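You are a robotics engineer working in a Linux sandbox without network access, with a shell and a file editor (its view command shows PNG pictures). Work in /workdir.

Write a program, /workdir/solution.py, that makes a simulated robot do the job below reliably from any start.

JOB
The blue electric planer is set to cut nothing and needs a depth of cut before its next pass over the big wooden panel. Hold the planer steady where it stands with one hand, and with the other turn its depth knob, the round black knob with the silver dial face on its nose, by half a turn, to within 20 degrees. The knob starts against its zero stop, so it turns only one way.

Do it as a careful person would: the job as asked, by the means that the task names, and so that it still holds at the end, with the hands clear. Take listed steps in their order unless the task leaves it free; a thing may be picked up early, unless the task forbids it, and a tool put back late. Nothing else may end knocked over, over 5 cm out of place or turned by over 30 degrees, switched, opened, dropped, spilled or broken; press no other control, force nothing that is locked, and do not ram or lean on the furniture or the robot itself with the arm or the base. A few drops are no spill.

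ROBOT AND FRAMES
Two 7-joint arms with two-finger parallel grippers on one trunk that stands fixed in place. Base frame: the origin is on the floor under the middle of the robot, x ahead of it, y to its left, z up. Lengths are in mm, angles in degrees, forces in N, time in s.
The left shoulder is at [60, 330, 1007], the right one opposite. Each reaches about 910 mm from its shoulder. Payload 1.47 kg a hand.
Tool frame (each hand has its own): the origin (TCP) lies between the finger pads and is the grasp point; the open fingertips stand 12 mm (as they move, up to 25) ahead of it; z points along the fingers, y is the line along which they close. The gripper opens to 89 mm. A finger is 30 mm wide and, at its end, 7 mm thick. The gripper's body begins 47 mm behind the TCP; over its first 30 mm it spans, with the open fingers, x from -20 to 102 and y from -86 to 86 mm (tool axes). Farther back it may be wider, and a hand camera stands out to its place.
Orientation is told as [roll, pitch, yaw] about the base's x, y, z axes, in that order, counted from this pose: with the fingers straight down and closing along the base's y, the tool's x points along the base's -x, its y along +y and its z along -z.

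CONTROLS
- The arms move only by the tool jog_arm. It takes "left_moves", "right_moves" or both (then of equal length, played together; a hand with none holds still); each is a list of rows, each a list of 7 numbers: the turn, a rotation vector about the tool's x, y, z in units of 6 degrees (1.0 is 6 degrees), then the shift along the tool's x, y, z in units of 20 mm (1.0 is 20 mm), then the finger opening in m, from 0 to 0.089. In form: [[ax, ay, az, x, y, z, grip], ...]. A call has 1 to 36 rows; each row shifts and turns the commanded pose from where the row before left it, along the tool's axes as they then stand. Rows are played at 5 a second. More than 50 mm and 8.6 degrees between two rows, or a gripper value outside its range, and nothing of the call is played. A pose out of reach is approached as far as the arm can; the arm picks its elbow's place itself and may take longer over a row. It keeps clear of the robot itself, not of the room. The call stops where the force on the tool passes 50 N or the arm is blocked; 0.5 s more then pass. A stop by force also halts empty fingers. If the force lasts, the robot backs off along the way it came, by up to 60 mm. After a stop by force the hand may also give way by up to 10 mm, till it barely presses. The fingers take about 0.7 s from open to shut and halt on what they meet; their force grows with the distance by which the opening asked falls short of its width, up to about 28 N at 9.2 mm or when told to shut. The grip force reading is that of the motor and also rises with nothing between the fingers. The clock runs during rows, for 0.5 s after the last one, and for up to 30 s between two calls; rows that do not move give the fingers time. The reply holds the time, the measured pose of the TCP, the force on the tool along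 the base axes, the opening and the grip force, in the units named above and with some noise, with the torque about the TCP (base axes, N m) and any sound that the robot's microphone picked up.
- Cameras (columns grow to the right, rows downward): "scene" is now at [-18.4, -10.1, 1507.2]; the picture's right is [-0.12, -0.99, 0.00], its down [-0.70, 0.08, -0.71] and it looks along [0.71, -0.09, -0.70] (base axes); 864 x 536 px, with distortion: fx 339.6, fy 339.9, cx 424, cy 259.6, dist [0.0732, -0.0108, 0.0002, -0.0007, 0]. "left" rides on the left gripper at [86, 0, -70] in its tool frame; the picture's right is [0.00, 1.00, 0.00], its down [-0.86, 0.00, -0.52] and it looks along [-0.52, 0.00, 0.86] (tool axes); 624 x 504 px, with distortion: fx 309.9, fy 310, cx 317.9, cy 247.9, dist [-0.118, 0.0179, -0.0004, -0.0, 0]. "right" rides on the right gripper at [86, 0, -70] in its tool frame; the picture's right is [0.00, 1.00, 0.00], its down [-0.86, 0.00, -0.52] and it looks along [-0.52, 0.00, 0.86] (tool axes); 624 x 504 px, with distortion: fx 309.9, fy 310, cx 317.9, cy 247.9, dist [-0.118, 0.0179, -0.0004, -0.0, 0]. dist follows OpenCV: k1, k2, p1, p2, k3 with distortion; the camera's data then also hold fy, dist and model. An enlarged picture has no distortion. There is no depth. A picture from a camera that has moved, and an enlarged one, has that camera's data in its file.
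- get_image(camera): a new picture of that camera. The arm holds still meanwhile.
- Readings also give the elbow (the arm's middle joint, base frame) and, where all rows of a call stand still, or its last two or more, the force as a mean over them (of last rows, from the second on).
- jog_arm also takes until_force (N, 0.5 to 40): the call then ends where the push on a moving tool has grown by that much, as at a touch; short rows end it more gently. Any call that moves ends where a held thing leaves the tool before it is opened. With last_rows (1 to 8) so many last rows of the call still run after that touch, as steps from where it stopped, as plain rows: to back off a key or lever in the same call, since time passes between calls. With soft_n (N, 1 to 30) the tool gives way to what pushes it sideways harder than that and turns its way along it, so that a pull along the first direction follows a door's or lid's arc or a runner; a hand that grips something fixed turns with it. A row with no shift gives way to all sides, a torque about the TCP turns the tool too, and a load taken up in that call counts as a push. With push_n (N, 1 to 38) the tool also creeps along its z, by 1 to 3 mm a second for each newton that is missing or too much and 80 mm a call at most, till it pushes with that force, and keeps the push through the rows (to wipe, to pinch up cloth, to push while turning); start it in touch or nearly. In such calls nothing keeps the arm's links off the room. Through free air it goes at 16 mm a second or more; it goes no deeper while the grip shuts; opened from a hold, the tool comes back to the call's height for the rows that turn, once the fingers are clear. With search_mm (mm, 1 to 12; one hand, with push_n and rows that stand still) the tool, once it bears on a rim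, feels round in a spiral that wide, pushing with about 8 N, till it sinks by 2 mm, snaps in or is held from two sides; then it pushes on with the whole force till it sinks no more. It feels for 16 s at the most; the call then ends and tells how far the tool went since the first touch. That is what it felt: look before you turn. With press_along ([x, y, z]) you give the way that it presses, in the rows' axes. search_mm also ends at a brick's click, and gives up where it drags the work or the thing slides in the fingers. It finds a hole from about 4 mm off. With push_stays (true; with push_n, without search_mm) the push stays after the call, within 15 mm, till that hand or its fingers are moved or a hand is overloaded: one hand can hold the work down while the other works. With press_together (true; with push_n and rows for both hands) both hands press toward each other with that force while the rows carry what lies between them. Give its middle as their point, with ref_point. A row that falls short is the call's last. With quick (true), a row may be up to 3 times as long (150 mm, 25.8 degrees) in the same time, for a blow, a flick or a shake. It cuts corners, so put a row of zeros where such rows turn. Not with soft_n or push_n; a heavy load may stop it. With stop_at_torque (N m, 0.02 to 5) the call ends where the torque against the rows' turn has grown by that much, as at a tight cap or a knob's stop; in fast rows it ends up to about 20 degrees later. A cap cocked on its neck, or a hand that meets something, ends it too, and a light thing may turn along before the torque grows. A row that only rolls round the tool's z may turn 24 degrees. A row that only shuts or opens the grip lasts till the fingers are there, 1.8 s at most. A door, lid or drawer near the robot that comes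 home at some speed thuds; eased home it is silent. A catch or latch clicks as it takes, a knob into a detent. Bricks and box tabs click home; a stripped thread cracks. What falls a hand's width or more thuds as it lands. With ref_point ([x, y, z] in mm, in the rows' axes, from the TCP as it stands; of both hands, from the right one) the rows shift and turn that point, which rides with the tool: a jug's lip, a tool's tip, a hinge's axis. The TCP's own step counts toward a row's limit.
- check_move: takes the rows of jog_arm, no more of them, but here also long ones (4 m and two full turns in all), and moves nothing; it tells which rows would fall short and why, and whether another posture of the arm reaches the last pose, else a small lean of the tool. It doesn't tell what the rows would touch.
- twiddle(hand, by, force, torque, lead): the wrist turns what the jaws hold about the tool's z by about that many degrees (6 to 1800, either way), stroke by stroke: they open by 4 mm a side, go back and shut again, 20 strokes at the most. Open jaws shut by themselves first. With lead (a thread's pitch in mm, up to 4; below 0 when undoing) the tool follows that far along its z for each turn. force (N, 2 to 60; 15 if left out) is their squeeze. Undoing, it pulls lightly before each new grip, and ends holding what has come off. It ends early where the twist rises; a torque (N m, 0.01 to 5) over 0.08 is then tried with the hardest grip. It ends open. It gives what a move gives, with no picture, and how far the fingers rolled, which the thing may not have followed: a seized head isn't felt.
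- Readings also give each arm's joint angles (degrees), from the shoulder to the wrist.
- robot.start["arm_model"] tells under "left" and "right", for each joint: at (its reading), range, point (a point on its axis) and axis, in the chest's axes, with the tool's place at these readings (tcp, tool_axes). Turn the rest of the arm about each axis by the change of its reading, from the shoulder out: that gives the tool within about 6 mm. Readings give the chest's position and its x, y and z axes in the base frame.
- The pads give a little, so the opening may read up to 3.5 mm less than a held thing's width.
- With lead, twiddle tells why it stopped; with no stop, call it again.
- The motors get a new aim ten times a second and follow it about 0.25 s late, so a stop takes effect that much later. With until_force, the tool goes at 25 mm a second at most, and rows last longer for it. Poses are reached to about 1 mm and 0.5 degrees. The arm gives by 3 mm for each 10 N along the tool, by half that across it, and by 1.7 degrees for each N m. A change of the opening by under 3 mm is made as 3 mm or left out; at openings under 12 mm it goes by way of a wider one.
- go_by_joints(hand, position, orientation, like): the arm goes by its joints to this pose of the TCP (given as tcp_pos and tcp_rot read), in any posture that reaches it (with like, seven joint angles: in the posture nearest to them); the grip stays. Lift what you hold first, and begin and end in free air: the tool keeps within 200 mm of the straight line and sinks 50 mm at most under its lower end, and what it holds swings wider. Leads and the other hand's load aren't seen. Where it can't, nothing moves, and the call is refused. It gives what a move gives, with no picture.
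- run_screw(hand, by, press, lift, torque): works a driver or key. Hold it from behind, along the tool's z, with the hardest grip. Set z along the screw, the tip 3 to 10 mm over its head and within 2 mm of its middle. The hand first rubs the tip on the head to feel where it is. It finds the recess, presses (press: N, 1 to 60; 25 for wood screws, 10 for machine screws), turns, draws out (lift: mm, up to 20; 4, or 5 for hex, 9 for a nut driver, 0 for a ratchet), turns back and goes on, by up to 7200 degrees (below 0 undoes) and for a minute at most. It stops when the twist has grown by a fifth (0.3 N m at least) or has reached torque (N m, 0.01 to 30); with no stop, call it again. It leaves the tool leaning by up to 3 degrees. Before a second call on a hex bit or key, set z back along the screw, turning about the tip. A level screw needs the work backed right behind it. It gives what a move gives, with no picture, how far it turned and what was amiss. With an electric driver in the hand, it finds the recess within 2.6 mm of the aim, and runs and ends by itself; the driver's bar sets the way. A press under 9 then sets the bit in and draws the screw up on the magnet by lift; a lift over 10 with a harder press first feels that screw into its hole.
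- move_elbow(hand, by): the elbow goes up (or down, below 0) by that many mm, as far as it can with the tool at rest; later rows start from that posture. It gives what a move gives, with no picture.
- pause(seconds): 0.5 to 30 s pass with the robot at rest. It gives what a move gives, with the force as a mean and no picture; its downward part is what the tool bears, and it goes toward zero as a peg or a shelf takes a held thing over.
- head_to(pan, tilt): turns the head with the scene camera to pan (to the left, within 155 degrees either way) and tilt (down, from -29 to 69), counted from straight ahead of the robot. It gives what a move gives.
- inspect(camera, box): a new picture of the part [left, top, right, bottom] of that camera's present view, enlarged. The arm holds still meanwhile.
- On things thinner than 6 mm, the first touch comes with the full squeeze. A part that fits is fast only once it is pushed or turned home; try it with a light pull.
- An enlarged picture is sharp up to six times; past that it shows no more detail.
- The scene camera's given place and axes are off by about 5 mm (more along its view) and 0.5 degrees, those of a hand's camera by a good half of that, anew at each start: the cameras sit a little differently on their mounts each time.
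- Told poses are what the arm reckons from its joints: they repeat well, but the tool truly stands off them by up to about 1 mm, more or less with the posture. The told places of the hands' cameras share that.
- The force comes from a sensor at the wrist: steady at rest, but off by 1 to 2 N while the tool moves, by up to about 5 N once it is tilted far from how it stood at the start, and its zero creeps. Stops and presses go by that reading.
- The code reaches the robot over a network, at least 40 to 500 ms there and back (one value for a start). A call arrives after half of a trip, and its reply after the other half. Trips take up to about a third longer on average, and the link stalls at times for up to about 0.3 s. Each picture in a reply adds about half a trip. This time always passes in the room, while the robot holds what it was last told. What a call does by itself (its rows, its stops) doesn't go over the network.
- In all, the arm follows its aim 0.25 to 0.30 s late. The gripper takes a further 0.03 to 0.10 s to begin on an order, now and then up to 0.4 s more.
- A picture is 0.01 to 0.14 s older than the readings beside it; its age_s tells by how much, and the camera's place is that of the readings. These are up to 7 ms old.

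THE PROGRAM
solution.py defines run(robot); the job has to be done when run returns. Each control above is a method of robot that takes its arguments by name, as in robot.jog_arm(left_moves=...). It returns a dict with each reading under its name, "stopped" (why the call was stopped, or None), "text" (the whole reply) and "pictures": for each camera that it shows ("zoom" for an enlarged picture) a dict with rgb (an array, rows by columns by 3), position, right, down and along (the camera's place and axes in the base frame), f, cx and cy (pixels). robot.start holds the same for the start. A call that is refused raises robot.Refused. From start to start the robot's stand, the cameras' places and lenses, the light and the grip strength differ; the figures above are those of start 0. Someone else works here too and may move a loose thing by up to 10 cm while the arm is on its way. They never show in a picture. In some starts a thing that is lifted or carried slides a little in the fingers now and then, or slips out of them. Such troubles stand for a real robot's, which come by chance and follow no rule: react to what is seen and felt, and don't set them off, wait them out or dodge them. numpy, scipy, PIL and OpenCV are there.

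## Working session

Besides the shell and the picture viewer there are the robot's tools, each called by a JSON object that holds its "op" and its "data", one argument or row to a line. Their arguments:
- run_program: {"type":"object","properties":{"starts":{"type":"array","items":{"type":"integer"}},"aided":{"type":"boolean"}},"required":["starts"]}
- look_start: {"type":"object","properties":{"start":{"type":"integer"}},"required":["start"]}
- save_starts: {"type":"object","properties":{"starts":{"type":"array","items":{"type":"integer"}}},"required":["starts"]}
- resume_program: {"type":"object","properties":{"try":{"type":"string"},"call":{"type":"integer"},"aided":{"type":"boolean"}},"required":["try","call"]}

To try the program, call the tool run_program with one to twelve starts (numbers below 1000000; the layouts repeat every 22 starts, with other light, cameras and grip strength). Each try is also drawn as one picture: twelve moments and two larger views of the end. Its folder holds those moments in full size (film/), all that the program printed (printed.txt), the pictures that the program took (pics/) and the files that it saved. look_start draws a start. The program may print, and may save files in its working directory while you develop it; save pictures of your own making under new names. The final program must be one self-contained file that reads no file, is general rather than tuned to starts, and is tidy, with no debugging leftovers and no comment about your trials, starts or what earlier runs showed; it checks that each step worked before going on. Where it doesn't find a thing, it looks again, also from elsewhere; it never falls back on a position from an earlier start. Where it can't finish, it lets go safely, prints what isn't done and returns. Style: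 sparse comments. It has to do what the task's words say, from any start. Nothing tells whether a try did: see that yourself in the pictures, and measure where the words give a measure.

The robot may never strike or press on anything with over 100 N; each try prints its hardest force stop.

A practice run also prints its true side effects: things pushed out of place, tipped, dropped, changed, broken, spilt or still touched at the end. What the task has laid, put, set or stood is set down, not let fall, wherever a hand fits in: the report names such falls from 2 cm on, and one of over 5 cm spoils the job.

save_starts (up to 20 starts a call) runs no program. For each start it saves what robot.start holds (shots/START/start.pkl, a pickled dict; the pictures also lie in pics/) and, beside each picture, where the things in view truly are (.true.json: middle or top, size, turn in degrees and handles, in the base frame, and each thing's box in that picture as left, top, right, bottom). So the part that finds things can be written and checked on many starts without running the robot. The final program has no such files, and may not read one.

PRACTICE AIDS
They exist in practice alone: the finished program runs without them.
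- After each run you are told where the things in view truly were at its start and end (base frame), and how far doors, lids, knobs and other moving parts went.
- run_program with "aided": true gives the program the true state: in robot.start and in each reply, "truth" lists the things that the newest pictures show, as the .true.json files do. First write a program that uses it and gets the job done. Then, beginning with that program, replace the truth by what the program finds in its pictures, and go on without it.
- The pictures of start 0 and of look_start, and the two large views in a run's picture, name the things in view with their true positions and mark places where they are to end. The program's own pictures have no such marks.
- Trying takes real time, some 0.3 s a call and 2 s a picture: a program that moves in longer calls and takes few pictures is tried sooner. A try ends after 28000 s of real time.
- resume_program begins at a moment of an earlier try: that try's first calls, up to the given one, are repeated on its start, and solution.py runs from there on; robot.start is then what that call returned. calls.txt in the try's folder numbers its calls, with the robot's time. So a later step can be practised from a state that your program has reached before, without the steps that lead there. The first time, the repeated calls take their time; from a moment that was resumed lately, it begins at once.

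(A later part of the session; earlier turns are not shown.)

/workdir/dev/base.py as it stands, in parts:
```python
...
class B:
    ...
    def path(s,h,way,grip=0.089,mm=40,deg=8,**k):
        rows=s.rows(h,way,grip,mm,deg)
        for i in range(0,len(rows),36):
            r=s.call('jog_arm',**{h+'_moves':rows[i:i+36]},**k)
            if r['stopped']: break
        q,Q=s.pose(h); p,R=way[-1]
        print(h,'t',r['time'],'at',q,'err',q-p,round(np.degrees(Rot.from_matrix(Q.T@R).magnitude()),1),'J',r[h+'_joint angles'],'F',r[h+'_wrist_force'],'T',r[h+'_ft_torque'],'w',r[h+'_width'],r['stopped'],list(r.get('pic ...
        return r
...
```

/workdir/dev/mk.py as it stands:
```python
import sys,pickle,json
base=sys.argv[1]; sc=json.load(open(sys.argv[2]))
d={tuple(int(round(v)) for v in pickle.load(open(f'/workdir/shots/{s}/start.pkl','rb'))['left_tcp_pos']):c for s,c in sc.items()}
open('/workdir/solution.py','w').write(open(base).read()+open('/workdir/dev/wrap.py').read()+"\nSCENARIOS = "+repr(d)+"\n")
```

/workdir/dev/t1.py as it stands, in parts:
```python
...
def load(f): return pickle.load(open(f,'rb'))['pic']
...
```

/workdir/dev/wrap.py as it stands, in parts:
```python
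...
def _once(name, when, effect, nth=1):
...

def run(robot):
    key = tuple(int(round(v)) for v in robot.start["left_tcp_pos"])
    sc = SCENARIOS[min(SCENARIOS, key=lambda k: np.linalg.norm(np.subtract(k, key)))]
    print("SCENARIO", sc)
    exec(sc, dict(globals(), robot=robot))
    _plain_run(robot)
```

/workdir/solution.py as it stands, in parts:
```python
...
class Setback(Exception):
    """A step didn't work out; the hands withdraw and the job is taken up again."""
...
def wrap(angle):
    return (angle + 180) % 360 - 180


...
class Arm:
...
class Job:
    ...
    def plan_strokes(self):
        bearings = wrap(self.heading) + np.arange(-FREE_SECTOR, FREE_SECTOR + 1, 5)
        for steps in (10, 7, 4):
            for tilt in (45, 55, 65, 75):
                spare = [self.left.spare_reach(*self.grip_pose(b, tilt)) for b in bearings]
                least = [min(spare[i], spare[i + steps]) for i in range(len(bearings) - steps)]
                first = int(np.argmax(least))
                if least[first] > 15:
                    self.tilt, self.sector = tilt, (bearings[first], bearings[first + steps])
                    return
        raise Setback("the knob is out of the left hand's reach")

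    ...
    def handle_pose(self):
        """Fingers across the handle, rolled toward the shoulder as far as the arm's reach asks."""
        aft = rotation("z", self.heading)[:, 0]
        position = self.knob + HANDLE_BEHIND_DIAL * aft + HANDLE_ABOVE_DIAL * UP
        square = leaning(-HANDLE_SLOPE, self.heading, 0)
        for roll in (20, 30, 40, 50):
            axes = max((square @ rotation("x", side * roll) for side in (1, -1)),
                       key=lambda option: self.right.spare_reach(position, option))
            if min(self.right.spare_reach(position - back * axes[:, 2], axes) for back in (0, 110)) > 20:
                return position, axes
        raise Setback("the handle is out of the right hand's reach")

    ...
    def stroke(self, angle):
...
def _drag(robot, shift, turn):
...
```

{"op": "run_program", "data": {
  "starts": [100,104,103,101,102,105]
}}

```text
start 100: the program ran to its end; ended at 243 s after 143 calls; force stops 0; side effects: planer was pushed out of place; picture: runs/014_start100/film.png
truly, at the start (base frame, mm): electric planer middle [798.0, -96.0, 849.0], turned -90.0 degrees; planer depth knob middle [779.0, 33.0, 854.0], turned to 0.0 degrees (shut 0.0, open 300.0)
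truly, at the end (base frame, mm): electric planer middle [850.0, -150.0, 849.0], turned -85.0 degrees; planer depth knob middle [820.0, -22.0, 854.0], turned to 178.8 degrees (shut 0.0, open 300.0)
truly, parts that move: planer depth knob turns from 0 (shut) to 300 (open) degrees: 0 at the start, 0 to 178.8 on the way, 178.8 at the end; planer lock-on button slides from 0 (shut) to 4 (open) mm: -0 at the start, -0 to -0 on the way, -0 at the end; planer trigger slides from 0 (shut) to 7 (open) mm: -0 at the start, -0 to -0 on the way, -0 at the end; planer front shoe slides from 0 (shut) to 2 (open) mm: 0 at the start, 0 to 1.2 on the way, 1.2 at the end; planer drum turns from 0 (shut) to 360 (open) degrees: -0.1 at the start, -1.5 to -0.1 on the way, -1.5 at the end
SCENARIO _drag(robot, (70, -60), 0)
DBG found scene [780.1  24.7 875.6] 270.0
DBG calib 45 [-80. -30.] [779.9  32.1 872.6] [-1.1 -1.   1.1] 4 0.2 [0.5, 0.0, 0.0, 0.0]
DBG grasp right [-2.4 -0.6  0.2] 37.6 [-0.21  0.36 -0.02] [  24.   45.  -21.   74.   47.   48. -102.]
drag None [ 847. -202.  906.] [-4.4  6.2  0.6]
DBG found scene [822.8 -29.8 875.5] 274.0
DBG calib 55 [-60.5 -25.5] [822.4 -22.6 872. ] [-0.9 -0.8  0.6] 3 0.2 [0.0, -0.5, -0.5]
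DBG grasp right [-3.  -0.4 -0.3] 40.4 [-0.2   0.01 -0.11] [  19.   51.  -23.   66.   56.   43. -113.]
DBG stroke 0.0 [821.3 -23.4 872.1] None [1.2 0.7 0.5] 44.4 26.0
DBG stroke 30.8 [821.2 -23.2 872. ] None [1.  0.6 0.6] 44.4 25.7
DBG stroke 60.3 [821.4 -23.2 871.8] None [0.5 0.7 0.8] 44.4 25.8
DBG stroke 89.8 [821.4 -23.2 871.6] None [0.8 1.2 2.4] 44.4 25.9
DBG stroke 119.8 [821.2 -23.4 871.8] None [ 1.7 -0.2  0.6] 44.4 25.9
DBG stroke 149.3 [821.1 -23.4 871.8] None [1.6 1.  1.1] 44.4 25.8
Done: the depth knob is turned by 180 degrees and the hands are clear.

start 104: the program ran to its end; ended at 227 s after 132 calls; force stops 0; side effects: planer was pushed out of place; picture: runs/014_start104/film.png
truly, at the start (base frame, mm): electric planer middle [748.0, -96.0, 849.0], turned -90.0 degrees; planer depth knob middle [729.0, 33.0, 854.0], turned to 0.0 degrees (shut 0.0, open 300.0)
truly, at the end (base frame, mm): electric planer middle [692.0, -104.0, 849.0], turned -96.0 degrees; planer depth knob middle [686.0, 27.0, 854.0], turned to 179.2 degrees (shut 0.0, open 300.0)
truly, parts that move: planer depth knob turns from 0 (shut) to 300 (open) degrees: 0 at the start, 0 to 179.2 on the way, 179.2 at the end; planer lock-on button slides from 0 (shut) to 4 (open) mm: -0 at the start, -0 to -0 on the way, -0 at the end; planer trigger slides from 0 (shut) to 7 (open) mm: -0 at the start, -0 to -0 on the way, -0 at the end; planer front shoe slides from 0 (shut) to 2 (open) mm: 0 at the start, 0 to 1.2 on the way, 1.2 at the end; planer drum turns from 0 (shut) to 360 (open) degrees: -0.1 at the start, -0.1 to 3.1 on the way, 3.1 at the end
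SCENARIO _drag(robot, (-95, 0), 20)
DBG found scene [724.3  29.8 877.8] 270.0
DBG calib 45 [-80. -30.] [728.7  31.2 872. ] [-2.   0.4 -0.6] 4 0.2 [0.5, 0.0, 0.0, 0.0]
DBG grasp right [-2.5 -0.2  0. ] 37.6 [-0.14  0.37  0.01] [  29.   34.  -23.   90.   49.   42. -106.]
drag None [ 660. -150.  912.] [10.8 -0.8  0.5]
DBG found scene [682.3  24.7 877.7] 264.0
DBG calib 45 [-86. -36.] [686.5  26.3 872.7] [-2.4  0.6 -0.2] 5 0.3 [0.5, 0.0, 0.0, 0.0, 0.0]
DBG grasp right [-3.2 -0.6 -0.1] 37.6 [0.07 0.41 0.03] [  35.   22.  -23.  109.   48.   31. -102.]
DBG stroke 0.0 [685.8  24.8 873. ] None [4.2 0.3 2.1] 44.4 28.0
DBG stroke 45.4 [685.7  24.3 872.8] None [ 3.4  0.1 -0.2] 44.4 28.6
DBG stroke 89.9 [685.6  24.5 872.8] None [ 3.7  0.3 -0.2] 44.4 26.9
DBG stroke 134.9 [685.5  24.3 873. ] None [ 2.1  0.6 -0.3] 44.4 27.7
Done: the depth knob is turned by 180 degrees and the hands are clear.

start 103: the program ran to its end; ended at 259 s after 172 calls; force stops 0; side effects: planer was pushed out of place; planer cord was pushed out of place; picture: runs/014_start103/film.png
truly, at the start (base frame, mm): electric planer middle [798.0, 4.0, 849.0], turned -90.0 degrees; planer depth knob middle [779.0, 133.0, 854.0], turned to 0.0 degrees (shut 0.0, open 300.0)
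truly, at the end (base frame, mm): electric planer middle [751.0, -46.0, 849.0], turned -115.0 degrees; planer depth knob middle [789.0, 79.0, 854.0], turned to 180.3 degrees (shut 0.0, open 300.0)
truly, parts that move: planer depth knob turns from 0 (shut) to 300 (open) degrees: 0 at the start, 0 to 180.3 on the way, 180.3 at the end; planer lock-on button slides from 0 (shut) to 4 (open) mm: -0 at the start, -0 to -0 on the way, -0 at the end; planer trigger slides from 0 (shut) to 7 (open) mm: -0 at the start, -0 to -0 on the way, -0 at the end; planer front shoe slides from 0 (shut) to 2 (open) mm: 0 at the start, 0 to 1.2 on the way, 1.2 at the end; planer drum turns from 0 (shut) to 360 (open) degrees: -0.1 at the start, -0.1 to 10.5 on the way, 10.5 at the end
SCENARIO _drag(robot, (-50, -50), -25)
DBG found scene [771.2 133.8 883.4] 269.5
DBG calib 45 [-80. -30.] [780.6 132.6 872.5] [-1.7 -2.9  2. ] 4 0.1 [0.0, 0.0, 0.0, 0.0]
DBG grasp right [-3.8 -1.2  0.3] 37.5 [0.04 0.37 0.1 ] [ 28.  50. -17.  65.  40.  45. -89.]
drag None [709. -87. 902.] [0.7 3.6 0. ]
DBG found scene [778.2  82.1 882.5] 245.0
DBG calib 45 [-74.5 -54.5] [787.5  80.9 872.4] [-1.8 -2.6  1.9] 4 0.2 [0.0, 0.0, 0.0, 0.0]
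DBG grasp right [-2.6  0.3 -0.1] 37.5 [0.15 0.33 0.19] [ 33.  31. -14.  98.  20.  22. -55.]
DBG stroke 0.0 [786.4  80.7 872.3] None [ 1.6 -2.7  2.2] 44.5 27.8
DBG stroke 21.0 [787.2  80.4 872.5] None [ 2.6 -3.2  2. ] 44.8 27.8
DBG stroke 40.5 [788.1  79.9 872.4] None [ 2.  -4.5  2.1] 44.8 27.2
DBG stroke 60.0 [788.9  79.6 872.5] None [ 3.8 -2.9  2.1] 44.8 27.7
DBG stroke 80.0 [789.   79.4 872.6] None [ 2.9 -2.6  2. ] 44.5 27.5
DBG stroke 100.5 [789.3  79.2 872.5] None [ 2.2 -2.3  2.6] 44.5 27.4
DBG stroke 120.5 [789.3  78.9 872.6] None [ 1.9 -2.6  2.5] 44.5 27.6
DBG grasp left [ 0.5  0.2 -4.2] 44.5 [ 0.54  0.15 -0.07] [ 20.  59. -23.  56.  70.  64. -95.]
DBG stroke 140.5 [789.7  78.9 872.6] None [ 2.7 -1.6  2.2] 44.5 27.4
DBG stroke 160.0 [789.4  78.8 872.4] None [ 3.  -1.5  2. ] 44.5 28.2
Done: the depth knob is turned by 180 degrees and the hands are clear.

start 101: the program ran to its end; ended at 147 s after 103 calls; force stops 0; side effects: none; picture: runs/014_start101/film.png
truly, at the start (base frame, mm): electric planer middle [798.0, -46.0, 849.0], turned -90.0 degrees; planer depth knob middle [779.0, 83.0, 854.0], turned to 0.0 degrees (shut 0.0, open 300.0)
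truly, at the end (base frame, mm): electric planer middle [799.0, -48.0, 849.0], turned -91.0 degrees; planer depth knob middle [782.0, 81.0, 854.0], turned to 180.9 degrees (shut 0.0, open 300.0)
truly, parts that move: planer depth knob turns from 0 (shut) to 300 (open) degrees: 0 at the start, 0 to 180.9 on the way, 180.9 at the end; planer lock-on button slides from 0 (shut) to 4 (open) mm: -0 at the start, -0 to -0 on the way, -0 at the end; planer trigger slides from 0 (shut) to 7 (open) mm: -0 at the start, -0 to -0 on the way, -0 at the end; planer front shoe slides from 0 (shut) to 2 (open) mm: 0 at the start, 0 to 1.2 on the way, 1.2 at the end; planer drum turns from 0 (shut) to 360 (open) degrees: -0.1 at the start, -0.1 to -0.1 on the way, -0.1 at the end
SCENARIO _once('survey','after',_shift(70,-70,15))
DBG found scene [776.4  93.7 868.8] 270.0
INJECT after survey
DBG calib 45 [-80. -30.] [779.7  82.4 873.8] [0.1 0.  3.3] 4 0.9 [-0.5, -0.5, 0.0, 0.0]
DBG grasp right [-0.8  0.2  0. ] 37.6 [-0.08  0.31  0.06] [ 26.  46. -18.  71.  43.  45. -95.]
DBG stroke 0.0 [779.8  82.7 873.6] None [-1.2 -1.8 -0.8] 44.5 28.3
DBG stroke 45.8 [780.8  82.9 873.6] None [-2.2 -3.3 -0.3] 44.8 28.3
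DBG stroke 90.8 [781.5  82.4 873.3] None [-4.9 -1.3 -0.6] 44.5 27.6
DBG stroke 136.2 [781.4  82.2 873.3] None [-1.6 -2.7 -0.5] 44.8 28.2
Done: the depth knob is turned by 180 degrees and the hands are clear.

start 102: the program ran to its end; ended at 192 s after 116 calls; force stops 0; side effects: none; picture: runs/014_start102/film.png
truly, at the start (base frame, mm): electric planer middle [748.0, -46.0, 849.0], turned -90.0 degrees; planer depth knob middle [729.0, 83.0, 854.0], turned to 0.0 degrees (shut 0.0, open 300.0)
truly, at the end (base frame, mm): electric planer middle [748.0, -47.0, 849.0], turned -90.0 degrees; planer depth knob middle [730.0, 82.0, 854.0], turned to 180.4 degrees (shut 0.0, open 300.0)
truly, parts that move: planer depth knob turns from 0 (shut) to 300 (open) degrees: 0 at the start, 0 to 180.4 on the way, 180.4 at the end; planer lock-on button slides from 0 (shut) to 4 (open) mm: -0 at the start, -0 to -0 on the way, -0 at the end; planer trigger slides from 0 (shut) to 7 (open) mm: -0 at the start, -0 to -0 on the way, -0 at the end; planer front shoe slides from 0 (shut) to 2 (open) mm: 0 at the start, 0 to 1.2 on the way, 1.2 at the end; planer drum turns from 0 (shut) to 360 (open) degrees: -0.1 at the start, -0.1 to -0.1 on the way, -0.1 at the end
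SCENARIO _once('measure_planer','after',_shift(-60,60))
DBG found scene [720.3  80.9 891.7] 270.0
DBG calib 45 [-80. -30.] [729.4  81.9 872.4] [ 0.5  1.7 -0.2] 5 0.4 [0.0, 0.0, 0.0, 0.0, 0.0]
INJECT after measure_planer
Setback: the knob is 85 mm from where it was.
DBG found scene [720.8  81.  891.2] 270.0
DBG calib 45 [-80. -30.] [729.3  82.  872.2] [ 0.3  0.1 -0.2] 5 0.3 [0.0, 0.0, 0.0, 0.0, 0.0]
DBG grasp right [2.2 0.7 0.6] 38.1 [-0.06  0.34  0.01] [ 31.  36. -19.  88.  45.  39. -99.]
DBG stroke 0.0 [729.8  82.2 872.2] None [0.4 0.  0.3] 44.4 24.5
DBG stroke 45.0 [730.   82.7 871.8] None [-0.6  0.5  0.6] 44.8 25.1
DBG stroke 90.0 [730.   82.2 872. ] None [ 0.9  0.  -0.2] 44.4 24.7
DBG stroke 136.0 [730.3  82.  871.9] None [-0.4 -0.1  0.7] 44.8 24.8
Done: the depth knob is turned by 180 degrees and the hands are clear.

start 105: the program ran to its end; ended at 140 s after 89 calls; force stops 0; side effects: none; picture: runs/014_start105/film.png
truly, at the start (base frame, mm): electric planer middle [798.0, -96.0, 849.0], turned -90.0 degrees; planer depth knob middle [779.0, 33.0, 854.0], turned to 0.0 degrees (shut 0.0, open 300.0)
truly, at the end (base frame, mm): electric planer middle [798.0, -97.0, 849.0], turned -90.0 degrees; planer depth knob middle [779.0, 32.0, 854.0], turned to 179.3 degrees (shut 0.0, open 300.0)
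truly, parts that move: planer depth knob turns from 0 (shut) to 300 (open) degrees: 0 at the start, 0 to 179.3 on the way, 179.3 at the end; planer lock-on button slides from 0 (shut) to 4 (open) mm: -0 at the start, -0 to -0 on the way, -0 at the end; planer trigger slides from 0 (shut) to 7 (open) mm: -0 at the start, -0 to -0 on the way, -0 at the end; planer drum turns from 0 (shut) to 360 (open) degrees: -0.1 at the start, -0.1 to -0.1 on the way, -0.1 at the end; planer front shoe slides from 0 (shut) to 2 (open) mm: 0 at the start, 0 to 1.2 on the way, 1.2 at the end
SCENARIO o=Job.find_planer; Job.find_planer=lambda s,c,o=o: c!='scene' and o(s,c)
DBG found left [778.   33.6 876.2] 270.0
DBG calib 45 [-80. -30.] [779.1  33.5 873.5] [ 3.6  0.6 -1.6] 4 0.3 [0.0, 0.0, 0.0, 0.0]
DBG grasp right [-2.4 -0.7  0.3] 38.1 [0.09 0.3  0.12] [  24.   44.  -21.   74.   47.   47. -102.]
DBG stroke 0.0 [779.2  33.  873.7] None [ 0.5 -0.6  1. ] 44.4 27.5
DBG stroke 45.5 [779.5  32.6 873.5] None [0.5 0.7 0.1] 44.7 27.7
DBG stroke 90.5 [779.8  32.2 873.5] None [1.6 0.7 0.3] 44.4 28.1
DBG stroke 135.5 [779.4  32.3 873.2] None [1.3 0.7 0.1] 44.7 27.5
Done: the depth knob is turned by 180 degrees and the hands are clear.
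```

```bash
cd /workdir; python3 - <<'E'
s=open('/workdir/dev/wrap.py').read()
s=s.replace("def run(robot):", '''def _fail(job):
    raise Setback("injected")

def _bad_handle(dx):
    orig = Job.handle_pose; n = [0]
    def f(self):
        p, a = orig(self); n[0] += 1
        return (p + [dx, 0, 0], a) if n[0] == 1 else (p, a)
    Job.handle_pose = f

def _bad_grip(dy):
    orig = Job.grip_pose; orig_reach = Job.reach_round_knob; n = [0]
    def r(self, b):
        n[0] += 1
        if n[0] == 1:
            Job.grip_pose = lambda s, b, t=None: (orig(s, b, t)[0] + dy * orig(s, b, t)[1][:, 1], orig(s, b, t)[1])
        try:
            orig_reach(self, b)
        finally:
            Job.grip_pose = orig
    Job.reach_round_knob = r

def _fail_in_grip():
    orig = Arm.grasp; n = [0]
    def g(self, w, name):
        orig(self, w, name); n[0] += 1
        if n[0] == 4: raise Setback("injected in grip")
    Arm.grasp = g

def run(robot):''')
open('/workdir/dev/wrap.py','w').write(s)
E
cat > dev/sc2.json <<'E'
{"106": "_once('read_knob','after',_fail,2)",
 "107": "_fail_in_grip()",
 "108": "_once('stroke','after',lambda j: j.stroke(28),4)",
 "109": "_bad_handle(40)",
 "111": "_bad_grip(18)",
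 "112": "Job.find_planer=lambda s,c: False"
}
E
python3 dev/mk.py dev/good_v3.py dev/sc2.json; tail -1 solution.py
```

```text
SCENARIOS = {(350, 175, 1178): "_once('read_knob','after',_fail,2)", (352, 170, 1152): '_fail_in_grip()', (375, 114, 1230): "_once('stroke','after',lambda j: j.stroke(28),4)", (356, 163, 1221): '_bad_handle(40)', (419, 198, 1132): '_bad_grip(18)', (350, 175, 1194): 'Job.find_planer=lambda s,c: False'}
```

{"op": "run_program", "data": {
  "starts": [106,107,108,109,111,112]
}}

```text
start 106: the program ran to its end; ended at 222 s after 129 calls; force stops 0; side effects: none; picture: runs/015_start106/film.png
truly, at the start (base frame, mm): electric planer middle [798.0, -46.0, 849.0], turned -90.0 degrees; planer depth knob middle [779.0, 83.0, 854.0], turned to 0.0 degrees (shut 0.0, open 300.0)
truly, at the end (base frame, mm): electric planer middle [795.0, -47.0, 849.0], turned -90.0 degrees; planer depth knob middle [776.0, 82.0, 854.0], turned to 179.7 degrees (shut 0.0, open 300.0)
truly, parts that move: planer depth knob turns from 0 (shut) to 300 (open) degrees: 0 at the start, 0 to 179.7 on the way, 179.7 at the end; planer lock-on button slides from 0 (shut) to 4 (open) mm: -0 at the start, -0 to -0 on the way, -0 at the end; planer trigger slides from 0 (shut) to 7 (open) mm: -0 at the start, -0 to -0 on the way, -0 at the end; planer front shoe slides from 0 (shut) to 2 (open) mm: 0 at the start, 0 to 1.2 on the way, 1.2 at the end; planer drum turns from 0 (shut) to 360 (open) degrees: -0.1 at the start, -0.1 to -0.1 on the way, -0.1 at the end
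SCENARIO _once('read_knob','after',_fail,2)
DBG found scene [774.9  82.9 880. ] 270.5
DBG calib 45 [-80. -30.] [778.   82.3 871.9] [-2.2 -4.7  5. ] 4 0.2 [0.0, 0.0, 0.0, 0.0]
DBG grasp right [2.  0.8 0.3] 38.1 [-0.07  0.29  0.06] [ 27.  46. -19.  71.  44.  45. -96.]
DBG stroke 0.0 [778.1  82.1 872. ] None [ 0.7  1.1 -0.2] 44.4 26.4
DBG stroke 45.0 [778.   81.8 871.7] None [ 1.6 -0.8  0.9] 44.7 25.7
INJECT after read_knob
Setback: injected.
DBG found scene [774.2  82.3 879.8] 0.0
DBG calib 45 [-80. -30.] [777.3  81.7 872.1] [-0.3  0.1 -0. ] 4 0.1 [np.float64(0.0), np.float64(0.0), np.float64(0.0), np.float64(0.0)]
DBG grasp right [2.6 0.3 0.9] 38.1 [-0.02  0.26 -0.06] [ 27.  45. -19.  72.  44.  44. -97.]
DBG stroke 90.0 [777.5  81.3 871.9] None [ 0.4  1.2 -0.1] 44.4 25.5
DBG stroke 134.5 [776.2  80.7 871.9] None [ 1.2  1.6 -0.2] 44.4 25.6
Done: the depth knob is turned by 180 degrees and the hands are clear.

start 107: the program ran to its end; ended at 205 s after 139 calls; force stops 0; side effects: none; picture: runs/015_start107/film.png
truly, at the start (base frame, mm): electric planer middle [748.0, -46.0, 849.0], turned -90.0 degrees; planer depth knob middle [729.0, 83.0, 854.0], turned to 0.0 degrees (shut 0.0, open 300.0); planer lock-on button middle [711.0, -10.0, 905.0], slid to -0.0 (shut 0.0, open 4.0); planer trigger middle [729.0, -32.0, 892.0], slid to -0.0 (shut 0.0, open 7.0)
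truly, at the end (base frame, mm): electric planer middle [749.0, -49.0, 849.0], turned -89.0 degrees; planer depth knob middle [729.0, 80.0, 854.0], turned to 179.6 degrees (shut 0.0, open 300.0)
truly, parts that move: planer depth knob turns from 0 (shut) to 300 (open) degrees: 0 at the start, 0 to 179.6 on the way, 179.6 at the end; planer lock-on button slides from 0 (shut) to 4 (open) mm: -0 at the start, -0 to -0 on the way, -0 at the end; planer trigger slides from 0 (shut) to 7 (open) mm: -0 at the start, -0 to -0 on the way, -0 at the end; planer front shoe slides from 0 (shut) to 2 (open) mm: 0 at the start, 0 to 1.2 on the way, 1.2 at the end; planer drum turns from 0 (shut) to 360 (open) degrees: -0.1 at the start, -0.1 to -0.1 on the way, -0.1 at the end
SCENARIO _fail_in_grip()
DBG found scene [715.7  80.1 883.7] 270.0
DBG calib 45 [-80. -30.] [729.5  81.5 872.8] [ 3.3  3.1 -1.4] 5 0.3 [0.0, 0.0, 0.0, 0.0, 0.0]
DBG grasp right [-0.9 -0.1  0. ] 37.5 [-0.09  0.15 -0.11] [ 32.  36. -20.  88.  45.  39. -99.]
DBG stroke 0.0 [729.3  81.1 872.7] None [0.5 1.1 0.7] 44.3 28.6
DBG stroke 45.0 [729.4  81.2 872.7] None [-0.5  1.2  0.9] 44.8 28.2
Setback: injected in grip.
DBG found scene [715.9  78.9 883.9] 0.5
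DBG calib 45 [-79.5 -29.5] [730.4  80.7 873.1] [-0.3  0.4  0.1] 5 0.3 [np.float64(0.0), np.float64(0.0), np.float64(0.0), np.float64(0.0), np.float64(0.0)]
DBG grasp right [-2.7 -0.6  0. ] 37.5 [ 0.01  0.25 -0.04] [  30.   36.  -19.   87.   45.   40. -100.]
DBG stroke 90.0 [729.2  79.7 873.1] None [1.1 0.6 0.2] 44.3 28.4
DBG stroke 136.0 [729.   80.1 873. ] None [ 1.   0.9 -0.2] 44.8 27.9
Done: the depth knob is turned by 180 degrees and the hands are clear.

start 108: the program ran to its end; ended at 156 s after 97 calls; force stops 0; side effects: none; picture: runs/015_start108/film.png
truly, at the start (base frame, mm): electric planer middle [748.0, -96.0, 849.0], turned -90.0 degrees; planer depth knob middle [729.0, 33.0, 854.0], turned to 0.0 degrees (shut 0.0, open 300.0)
truly, at the end (base frame, mm): electric planer middle [749.0, -97.0, 849.0], turned -91.0 degrees; planer depth knob middle [732.0, 32.0, 854.0], turned to 181.1 degrees (shut 0.0, open 300.0)
truly, parts that move: planer depth knob turns from 0 (shut) to 300 (open) degrees: 0 at the start, 0 to 209.1 on the way, 181.1 at the end; planer lock-on button slides from 0 (shut) to 4 (open) mm: -0 at the start, -0 to -0 on the way, -0 at the end; planer trigger slides from 0 (shut) to 7 (open) mm: -0 at the start, -0 to -0 on the way, -0 at the end; planer front shoe slides from 0 (shut) to 2 (open) mm: 0 at the start, 0 to 1.4 on the way, 1.2 at the end; planer drum turns from 0 (shut) to 360 (open) degrees: -0.1 at the start, -0.1 to -0.1 on the way, -0.1 at the end
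SCENARIO _once('stroke','after',lambda j: j.stroke(28),4)
DBG found scene [737.   34.9 871.3] 270.0
DBG calib 45 [-80. -30.] [729.9  32.8 872.6] [ 1.4  2.7 -1.7] 4 0.3 [-0.5, 0.0, -0.5, -0.5]
DBG grasp right [-3.  -0.1  0.9] 37.4 [-0.07  0.34 -0.03] [  30.   34.  -22.   91.   49.   40. -106.]
DBG stroke 0.0 [730.3  32.8 872.5] None [-1.7  0.9  3. ] 44.4 24.0
DBG stroke 45.4 [730.9  32.2 872.7] None [-0.2  0.9  0.6] 44.8 24.5
DBG stroke 90.4 [731.7  32.8 872.5] None [-0.6  0.4  0.4] 44.4 23.6
DBG stroke 136.4 [731.7  32.9 872.7] None [-0.3 -0.1  0.6] 44.8 23.6
INJECT after stroke
DBG stroke 179.8 [731.7  32.9 872.7] None [ 1.1 -0.4  0.6] 44.8 23.7
DBG stroke 208.4 [732.   32.6 872.7] None [-1.6 -0.2  0.5] 44.8 23.7
Done: the depth knob is turned by 180 degrees and the hands are clear.

start 109: the program ran to its end; ended at 204 s after 116 calls; force stops 0; side effects: none; picture: runs/015_start109/film.png
truly, at the start (base frame, mm): electric planer middle [798.0, -96.0, 849.0], turned -90.0 degrees; planer depth knob middle [779.0, 33.0, 854.0], turned to 0.0 degrees (shut 0.0, open 300.0)
truly, at the end (base frame, mm): electric planer middle [797.0, -97.0, 849.0], turned -90.0 degrees; planer depth knob middle [779.0, 32.0, 854.0], turned to 179.5 degrees (shut 0.0, open 300.0)
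truly, parts that move: planer depth knob turns from 0 (shut) to 300 (open) degrees: 0 at the start, 0 to 179.5 on the way, 179.5 at the end; planer lock-on button slides from 0 (shut) to 4 (open) mm: -0 at the start, -0 to -0 on the way, -0 at the end; planer trigger slides from 0 (shut) to 7 (open) mm: -0 at the start, -0 to -0 on the way, -0 at the end; planer front shoe slides from 0 (shut) to 2 (open) mm: 0 at the start, 0 to 1.2 on the way, 1.2 at the end; planer drum turns from 0 (shut) to 360 (open) degrees: -0.1 at the start, -0.1 to -0.1 on the way, -0.1 at the end
SCENARIO _bad_handle(40)
DBG found scene [781.1  30.2 878.4] 269.5
DBG calib 45 [-80. -30.] [778.1  32.8 872.1] [-0.7  0.4  6.5] 4 0.2 [0.0, 0.0, 0.0, 0.0]
Setback: the right hand was stopped: stopped in row 2 (right hand): the force on the tool changed by as much as was asked; the commanded pose now lies on the row's line, as far along as the tool got.
DBG found scene [781.2  30.2 878.3] 269.5
DBG calib 45 [-80. -30.] [778.1  33.  872.3] [-0.2  0.1  0.2] 4 0.2 [0.0, 0.0, 0.0, 0.0]
DBG grasp right [ 2.  -2.1  0.4] 37.7 [-0.07  0.4  -0.04] [  24.   44.  -21.   75.   47.   47. -102.]
DBG stroke 0.0 [778.3  33.1 872.2] None [ 0.2 -0.4  0.9] 44.5 28.1
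DBG stroke 45.0 [778.2  33.5 872.2] None [-0.3 -1.5  2.4] 44.9 27.4
DBG stroke 89.5 [778.   32.8 871.9] None [-0.3 -1.9  0.2] 44.5 28.7
DBG stroke 135.5 [777.6  32.7 871.9] None [-1.2 -0.6  3. ] 44.9 28.0
Done: the depth knob is turned by 180 degrees and the hands are clear.

start 111: the program ran to its end; ended at 184 s after 130 calls; force stops 0; side effects: none; picture: runs/015_start111/film.png
truly, at the start (base frame, mm): electric planer middle [748.0, -96.0, 849.0], turned -90.0 degrees; planer depth knob middle [729.0, 33.0, 854.0], turned to 0.0 degrees (shut 0.0, open 300.0)
truly, at the end (base frame, mm): electric planer middle [746.0, -98.0, 849.0], turned -91.0 degrees; planer depth knob middle [729.0, 32.0, 854.0], turned to 180.8 degrees (shut 0.0, open 300.0)
truly, parts that move: planer depth knob turns from 0 (shut) to 300 (open) degrees: 0 at the start, 0 to 180.8 on the way, 180.8 at the end; planer lock-on button slides from 0 (shut) to 4 (open) mm: -0 at the start, -0 to -0 on the way, -0 at the end; planer trigger slides from 0 (shut) to 7 (open) mm: -0 at the start, -0 to -0 on the way, -0 at the end; planer front shoe slides from 0 (shut) to 2 (open) mm: 0 at the start, 0 to 1.2 on the way, 1.2 at the end; planer drum turns from 0 (shut) to 360 (open) degrees: -0.1 at the start, -0.1 to -0.1 on the way, -0.1 at the end
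SCENARIO _bad_grip(18)
DBG found scene [728.7  30.5 869.1] 270.0
DBG calib 45 [-80.5 -30.5] [729.2  32.6 873.4] [ 1.1  0.7 -0.4] 4 0.5 [0.0, 0.0, 0.0, 0.0]
DBG grasp right [2.5 0.1 1.1] 38.0 [-0.01  0.08  0.04] [  30.   34.  -23.   91.   48.   40. -105.]
Setback: the left hand was stopped: stopped in row 3 (left hand): the force on the tool changed by as much as was asked; the commanded pose now lies on the row's line, as far along as the tool got.
DBG found scene [729.   30.3 869.3] 269.0
DBG calib 45 [-81. -31.] [729.9  32.5 873.7] [-0.2 -0.   0.1] 4 0.3 [0.0, 0.0, 0.0, 0.0]
DBG grasp right [0.7 0.1 1.7] 37.6 [-0.14  0.67 -0.16] [  29.   33.  -22.   92.   48.   40. -105.]
DBG stroke 0.0 [729.9  32.4 873.5] None [ 1.2 -3.6 -0.1] 44.5 28.0
DBG stroke 45.5 [729.6  32.4 873.4] None [ 1.  -2.8 -0.1] 44.9 27.3
DBG stroke 90.5 [729.9  32.2 873.6] None [-1.8 -1.   0. ] 44.5 27.9
DBG stroke 135.5 [729.4  32.  873.3] None [-0.5 -2.  -0.2] 44.9 27.4
Done: the depth knob is turned by 181 degrees and the hands are clear.

start 112: the program ran to its end; ended at 115 s after 55 calls; force stops 0; side effects: none; picture: runs/015_start112/film.png
truly, at the start (base frame, mm): electric planer middle [798.0, -96.0, 849.0], turned -90.0 degrees; planer depth knob middle [779.0, 33.0, 854.0], turned to 0.0 degrees (shut 0.0, open 300.0)
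truly, at the end (base frame, mm): electric planer middle [798.0, -96.0, 849.0], turned -90.0 degrees; planer depth knob middle [779.0, 33.0, 854.0], turned to 0.0 degrees (shut 0.0, open 300.0)
truly, parts that move: planer depth knob turns from 0 (shut) to 300 (open) degrees: 0 at the start, 0 to 0 on the way, 0 at the end; planer lock-on button slides from 0 (shut) to 4 (open) mm: -0 at the start, -0 to -0 on the way, -0 at the end; planer trigger slides from 0 (shut) to 7 (open) mm: -0 at the start, -0 to -0 on the way, -0 at the end
SCENARIO Job.find_planer=lambda s,c: False
Setback: the planer's dial is nowhere to be seen.
Setback: the planer's dial is nowhere to be seen.
Setback: the planer's dial is nowhere to be seen.
Setback: the planer's dial is nowhere to be seen.
Setback: the planer's dial is nowhere to be seen.
Not done: the depth knob is turned by about 0 of 180 degrees.
```

```bash
cd /workdir; cp dev/good_v3.py solution.py; python3 - <<'E'
import pickle,numpy as np,types,sys
sys.path.insert(0,'/workdir')
import solution as S
st=pickle.load(open('/workdir/shots/100/start.pkl','rb'))
job=S.Job(types.SimpleNamespace(start=st))
for y in range(230,-80,-25):
    line=[]
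    for x in range(630,900,25):
        job.knob=np.array([x,y,873.]);job.heading=270
        try: job.plan_strokes(); a=f"{job.tilt}/{np.ptp(job.sector):.0f}"
        except S.Setback: a="--/--"
        try:
            p,ax=job.handle_pose(); b=f"{np.degrees(np.arcsin(abs(ax[0,2]))):.0f}"
        except S.Setback: b="--"
        line.append(f"{a} {b}")
    print(f"{y:4d}"," | ".join(line))
print("    "," | ".join(f"{x:8d}" for x in range(630,900,25)))
E
```

```text
 230 45/50 20 | 45/50 20 | 45/50 20 | 45/50 20 | 45/50 20 | 45/50 20 | 45/50 30 | 45/35 30 | 45/35 50 | 75/35 -- | 55/20 --
 205 45/50 20 | 45/50 20 | 45/50 20 | 45/50 20 | 45/50 20 | 45/50 20 | 45/50 20 | 45/35 30 | 45/35 40 | 65/35 50 | 55/20 --
 180 45/50 20 | 45/50 20 | 45/50 20 | 45/50 20 | 45/50 20 | 45/50 20 | 45/50 20 | 45/35 30 | 45/35 40 | 65/35 50 | 55/20 --
 155 45/50 20 | 45/50 20 | 45/50 20 | 45/50 20 | 45/50 20 | 45/50 20 | 45/50 20 | 65/50 30 | 45/35 30 | 65/35 40 | 55/20 --
 130 45/50 20 | 45/50 20 | 45/50 20 | 45/50 20 | 45/50 20 | 45/50 20 | 45/50 20 | 65/50 20 | 45/35 30 | 65/35 40 | 55/20 50
 105 45/50 20 | 45/50 20 | 45/50 20 | 45/50 20 | 45/50 20 | 45/50 20 | 45/50 20 | 65/50 20 | 45/35 30 | 65/35 40 | 55/20 50
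  80 45/50 20 | 45/50 20 | 45/50 20 | 45/50 20 | 45/50 20 | 45/50 20 | 45/50 20 | 65/50 20 | 45/35 30 | 65/35 30 | 65/20 40
  55 45/50 20 | 45/50 20 | 45/50 20 | 45/50 20 | 45/50 20 | 45/50 20 | 45/50 20 | 75/50 20 | 55/35 30 | 75/35 30 | 65/20 40
  30 45/50 20 | 45/50 20 | 45/50 20 | 45/50 20 | 45/50 20 | 45/50 20 | 45/50 20 | 45/35 20 | 55/35 20 | 55/20 30 | 75/20 40
   5 45/50 20 | 45/50 20 | 45/50 20 | 45/50 20 | 45/50 20 | 45/50 20 | 45/50 20 | 45/35 20 | 55/35 20 | 55/20 30 | --/-- 40
 -20 45/50 20 | 45/50 20 | 45/50 20 | 45/50 20 | 45/50 20 | 45/50 20 | 55/50 20 | 45/35 20 | 65/35 20 | 65/20 30 | --/-- 40
 -45 45/50 20 | 45/50 20 | 45/50 20 | 45/50 20 | 45/50 20 | 45/50 20 | 65/50 20 | 55/35 20 | 75/35 20 | 75/20 30 | --/-- 40
 -70 45/50 20 | 45/50 20 | 45/50 20 | 45/50 20 | 45/50 20 | 45/50 20 | 75/50 20 | 55/35 20 | 55/20 20 | --/-- 30 | --/-- 40
          630 |      655 |      680 |      705 |      730 |      755 |      780 |      805 |      830 |      855 |      880
```

```bash
cd /workdir; python3 - <<'E'
s=open('/workdir/dev/good_v3.py').read()
s=s.replace("for tilt in (45, 55, 65, 75):","for tilt in TILTS:").replace("for roll in (20, 30, 40, 50):","for roll in ROLLS:")
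s+="\nTILTS=[45,55,65,75]; ROLLS=[20,30,40,50]\n"
open('/workdir/dev/t3.py','w').write(s)
E
cat > dev/sc3.json <<'E'
{"113": "TILTS[:]=[75]; ROLLS[:]=[50]",
 "115": "TILTS[:]=[65]; ROLLS[:]=[40]",
 "117": "_drag(robot, (5, -98), 0)",
 "118": "_drag(robot, (100, -5), 0)"
}
E
python3 dev/mk.py dev/t3.py dev/sc3.json; tail -1 solution.py
```

```text
SCENARIOS = {(342, 190, 1200): 'TILTS[:]=[75]; ROLLS[:]=[50]', (350, 175, 1214): 'TILTS[:]=[65]; ROLLS[:]=[40]', (373, 119, 1159): '_drag(robot, (5, -98), 0)', (351, 174, 1169): '_drag(robot, (100, -5), 0)'}
```

{"op": "run_program", "data": {
  "starts": [113,115,117,118]
}}

```text
start 113: the program ran to its end; ended at 145 s after 85 calls; force stops 0; side effects: none; picture: runs/016_start113/film.png
truly, at the start (base frame, mm): electric planer middle [798.0, -46.0, 849.0], turned -90.0 degrees; planer depth knob middle [779.0, 83.0, 854.0], turned to 0.0 degrees (shut 0.0, open 300.0)
truly, at the end (base frame, mm): electric planer middle [799.0, -46.0, 849.0], turned -89.0 degrees; planer depth knob middle [779.0, 83.0, 854.0], turned to 179.6 degrees (shut 0.0, open 300.0)
truly, parts that move: planer depth knob turns from 0 (shut) to 300 (open) degrees: 0 at the start, 0 to 179.6 on the way, 179.6 at the end; planer lock-on button slides from 0 (shut) to 4 (open) mm: -0 at the start, -0 to -0 on the way, -0 at the end; planer trigger slides from 0 (shut) to 7 (open) mm: -0 at the start, -0 to -0 on the way, -0 at the end; planer front shoe slides from 0 (shut) to 2 (open) mm: 0 at the start, 0 to 1.2 on the way, 1.2 at the end; planer drum turns from 0 (shut) to 360 (open) degrees: -0.1 at the start, -0.1 to -0.1 on the way, -0.1 at the end
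SCENARIO TILTS[:]=[75]; ROLLS[:]=[50]
DBG found scene [780.3  79.7 871.4] 269.5
DBG calib 75 [-80.5 -30.5] [778.5  82.  872.2] [-1.1  0.2  2. ] 4 0.1 [0.0, 0.5, 0.5, 0.5]
DBG grasp right [-1.6 -0.7  0.1] 42.8 [-0.04 -0.15 -0.03] [  34.   43.  -12.   84.   98.   -0. -148.]
DBG stroke 0.0 [778.3  81.3 872.4] None [ 0.7 -0.5  0. ] 43.6 28.6
DBG stroke 45.6 [778.6  81.7 872.5] None [ 0.5 -0.4 -0.6] 43.9 27.7
DBG stroke 90.1 [778.6  81.8 872.4] None [ 1.2 -0.1 -0.3] 43.6 28.5
DBG stroke 135.1 [778.7  81.8 872.6] None [ 0.7  0.5 -0.1] 43.9 27.8
Done: the depth knob is turned by 180 degrees and the hands are clear.

start 115: the program ran to its end; ended at 136 s after 83 calls; force stops 0; side effects: none; picture: runs/016_start115/film.png
truly, at the start (base frame, mm): electric planer middle [798.0, 4.0, 849.0], turned -90.0 degrees; planer depth knob middle [779.0, 133.0, 854.0], turned to 0.0 degrees (shut 0.0, open 300.0)
truly, at the end (base frame, mm): electric planer middle [798.0, 3.0, 849.0], turned -89.0 degrees; planer depth knob middle [779.0, 132.0, 854.0], turned to 179.3 degrees (shut 0.0, open 300.0)
truly, parts that move: planer depth knob turns from 0 (shut) to 300 (open) degrees: 0 at the start, 0 to 179.3 on the way, 179.3 at the end; planer lock-on button slides from 0 (shut) to 4 (open) mm: -0 at the start, -0 to -0 on the way, -0 at the end; planer trigger slides from 0 (shut) to 7 (open) mm: -0 at the start, -0 to -0 on the way, -0 at the end; planer front shoe slides from 0 (shut) to 2 (open) mm: 0 at the start, 0 to 1.2 on the way, 1.2 at the end; planer drum turns from 0 (shut) to 360 (open) degrees: -0.1 at the start, -0.1 to -0.1 on the way, -0.1 at the end
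SCENARIO TILTS[:]=[65]; ROLLS[:]=[40]
DBG found scene [773.9 131.5 882.8] 270.0
DBG calib 65 [-80. -30.] [778.5 132.5 871.9] [-4.7 -1.8 -0.5] 4 0.2 [0.0, 0.0, 0.0, 0.0]
DBG grasp right [-2.4 -1.6 -0.6] 41.9 [0.21 0.41 0.05] [ 30.  43.  -8.  86.  40.   7. -92.]
DBG stroke 0.0 [778.5 132.1 872.2] None [0.3 2.  0.4] 44.2 27.7
DBG stroke 45.0 [778.  131.9 871.9] None [1.8 0.  0.1] 44.2 27.7
DBG stroke 89.5 [777.9 131.8 872. ] None [1.4 1.5 0.2] 44.2 28.1
DBG stroke 134.5 [777.8 131.7 872.1] None [1.  0.3 0. ] 44.2 28.2
Done: the depth knob is turned by 180 degrees and the hands are clear.

start 117: the program ran to its end; ended at 237 s after 125 calls; force stops 0; side effects: planer was pushed out of place; planer cord was pushed out of place; picture: runs/016_start117/film.png
truly, at the start (base frame, mm): electric planer middle [798.0, -96.0, 849.0], turned -90.0 degrees; planer depth knob middle [779.0, 33.0, 854.0], turned to 0.0 degrees (shut 0.0, open 300.0)
truly, at the end (base frame, mm): electric planer middle [798.0, -180.0, 849.0], turned -90.0 degrees; planer depth knob middle [779.0, -51.0, 854.0], turned to 179.1 degrees (shut 0.0, open 300.0)
truly, parts that move: planer depth knob turns from 0 (shut) to 300 (open) degrees: 0 at the start, 0 to 179.1 on the way, 179.1 at the end; planer lock-on button slides from 0 (shut) to 4 (open) mm: -0 at the start, -0 to -0 on the way, -0 at the end; planer trigger slides from 0 (shut) to 7 (open) mm: -0 at the start, -0 to -0 on the way, -0 at the end; planer front shoe slides from 0 (shut) to 2 (open) mm: 0 at the start, 0 to 1.2 on the way, 1.2 at the end; planer drum turns from 0 (shut) to 360 (open) degrees: -0.1 at the start, -0.1 to 4.1 on the way, 4.1 at the end
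SCENARIO _drag(robot, (5, -98), 0)
DBG found scene [776.2  34.9 868.3] 270.5
DBG calib 45 [-80. -30.] [778.7  32.  872.4] [0.4 0.5 1.5] 4 0.5 [0.0, 0.0, 0.0, 0.0]
DBG grasp right [2.3 1.6 0. ] 38.0 [-0.04  0.41  0.06] [  24.   44.  -21.   74.   47.   47. -102.]
drag None [ 781. -237.  898.] [0.5 8.3 0.1]
DBG found scene [776.8 -49.  868.8] 270.5
DBG calib 65 [-80. -30.] [779.5 -51.7 872.9] [0.  0.7 1.9] 3 0.3 [0.0, 0.0, 0.0]
DBG grasp right [ 1.9 -0.1  0. ] 38.0 [-0.06  0.36  0.09] [  20.   43.  -25.   76.   51.   51. -111.]
DBG stroke 0.0 [779.4 -52.1 873.1] None [ 4.   1.9 -1.1] 43.6 27.9
DBG stroke 45.5 [778.4 -52.2 873.2] None [ 2.7  3.3 -0.8] 43.9 27.5
DBG stroke 90.5 [777.9 -52.4 873.1] None [ 5.6  0.1 -1. ] 43.9 27.5
DBG stroke 135.0 [778.2 -52.8 873.2] None [ 2.9  2.6 -0.5] 43.9 27.7
Done: the depth knob is turned by 179 degrees and the hands are clear.

start 118: the program ran to its end; ended at 225 s after 129 calls; force stops 0; side effects: none; picture: runs/016_start118/film.png
truly, at the start (base frame, mm): electric planer middle [798.0, -46.0, 849.0], turned -90.0 degrees; planer depth knob middle [779.0, 83.0, 854.0], turned to 0.0 degrees (shut 0.0, open 300.0)
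truly, at the end (base frame, mm): electric planer middle [811.0, -51.0, 849.0], turned -84.0 degrees; planer depth knob middle [778.0, 76.0, 854.0], turned to 180.3 degrees (shut 0.0, open 300.0)
truly, parts that move: planer depth knob turns from 0 (shut) to 300 (open) degrees: 0 at the start, 0 to 180.3 on the way, 180.3 at the end; planer lock-on button slides from 0 (shut) to 4 (open) mm: -0 at the start, -0 to -0 on the way, -0 at the end; planer trigger slides from 0 (shut) to 7 (open) mm: -0 at the start, -0 to -0 on the way, -0 at the end; planer front shoe slides from 0 (shut) to 2 (open) mm: 0 at the start, 0 to 1.2 on the way, 1.2 at the end; planer drum turns from 0 (shut) to 360 (open) degrees: -0.1 at the start, -0.1 to 0.3 on the way, 0.3 at the end
SCENARIO _drag(robot, (100, -5), 0)
DBG found scene [774.1  90.8 871.5] 270.0
DBG calib 45 [-80. -30.] [779.6  84.6 872.8] [ 3.6  2.4 -3.9] 4 0.4 [0.0, 0.0, 0.0, 0.0]
DBG grasp right [-2.5  0.1  0.2] 37.6 [-0.08  0.46  0.14] [ 26.  47. -19.  70.  43.  46. -95.]
drag None [838. -94. 908.] [-5.5  4.   2.4]
DBG found scene [770.2  84.  872. ] 277.0
DBG calib 45 [-73. -23.] [776.6  77.8 872.8] [ 3.7  2.5 -3.9] 4 0.4 [0.0, 0.0, 0.0, 0.0]
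DBG grasp right [-1.8  0.3  0.4] 37.6 [-0.07  0.57  0.15] [  23.   53.  -19.   58.   45.   54. -101.]
DBG stroke 0.0 [776.7  77.6 872.7] None [ 1.6 -3.3  0.6] 44.3 21.6
DBG stroke 46.5 [777.5  78.2 872.8] None [-0.9 -1.8 -0.5] 44.7 21.3
DBG stroke 91.0 [778.   78.3 872.8] None [-1.8 -3.1 -0.4] 44.3 22.1
DBG grasp left [-4.3 -1.5  1.1] 44.7 [ 0.1   0.06 -0.09] [ 20.  52. -15.  67.  66.  54. -95.]
DBG stroke 136.5 [778.6  78.4 872.7] None [ 3.2 -3.1 -0.2] 44.7 22.1
Done: the depth knob is turned by 180 degrees and the hands are clear.
```

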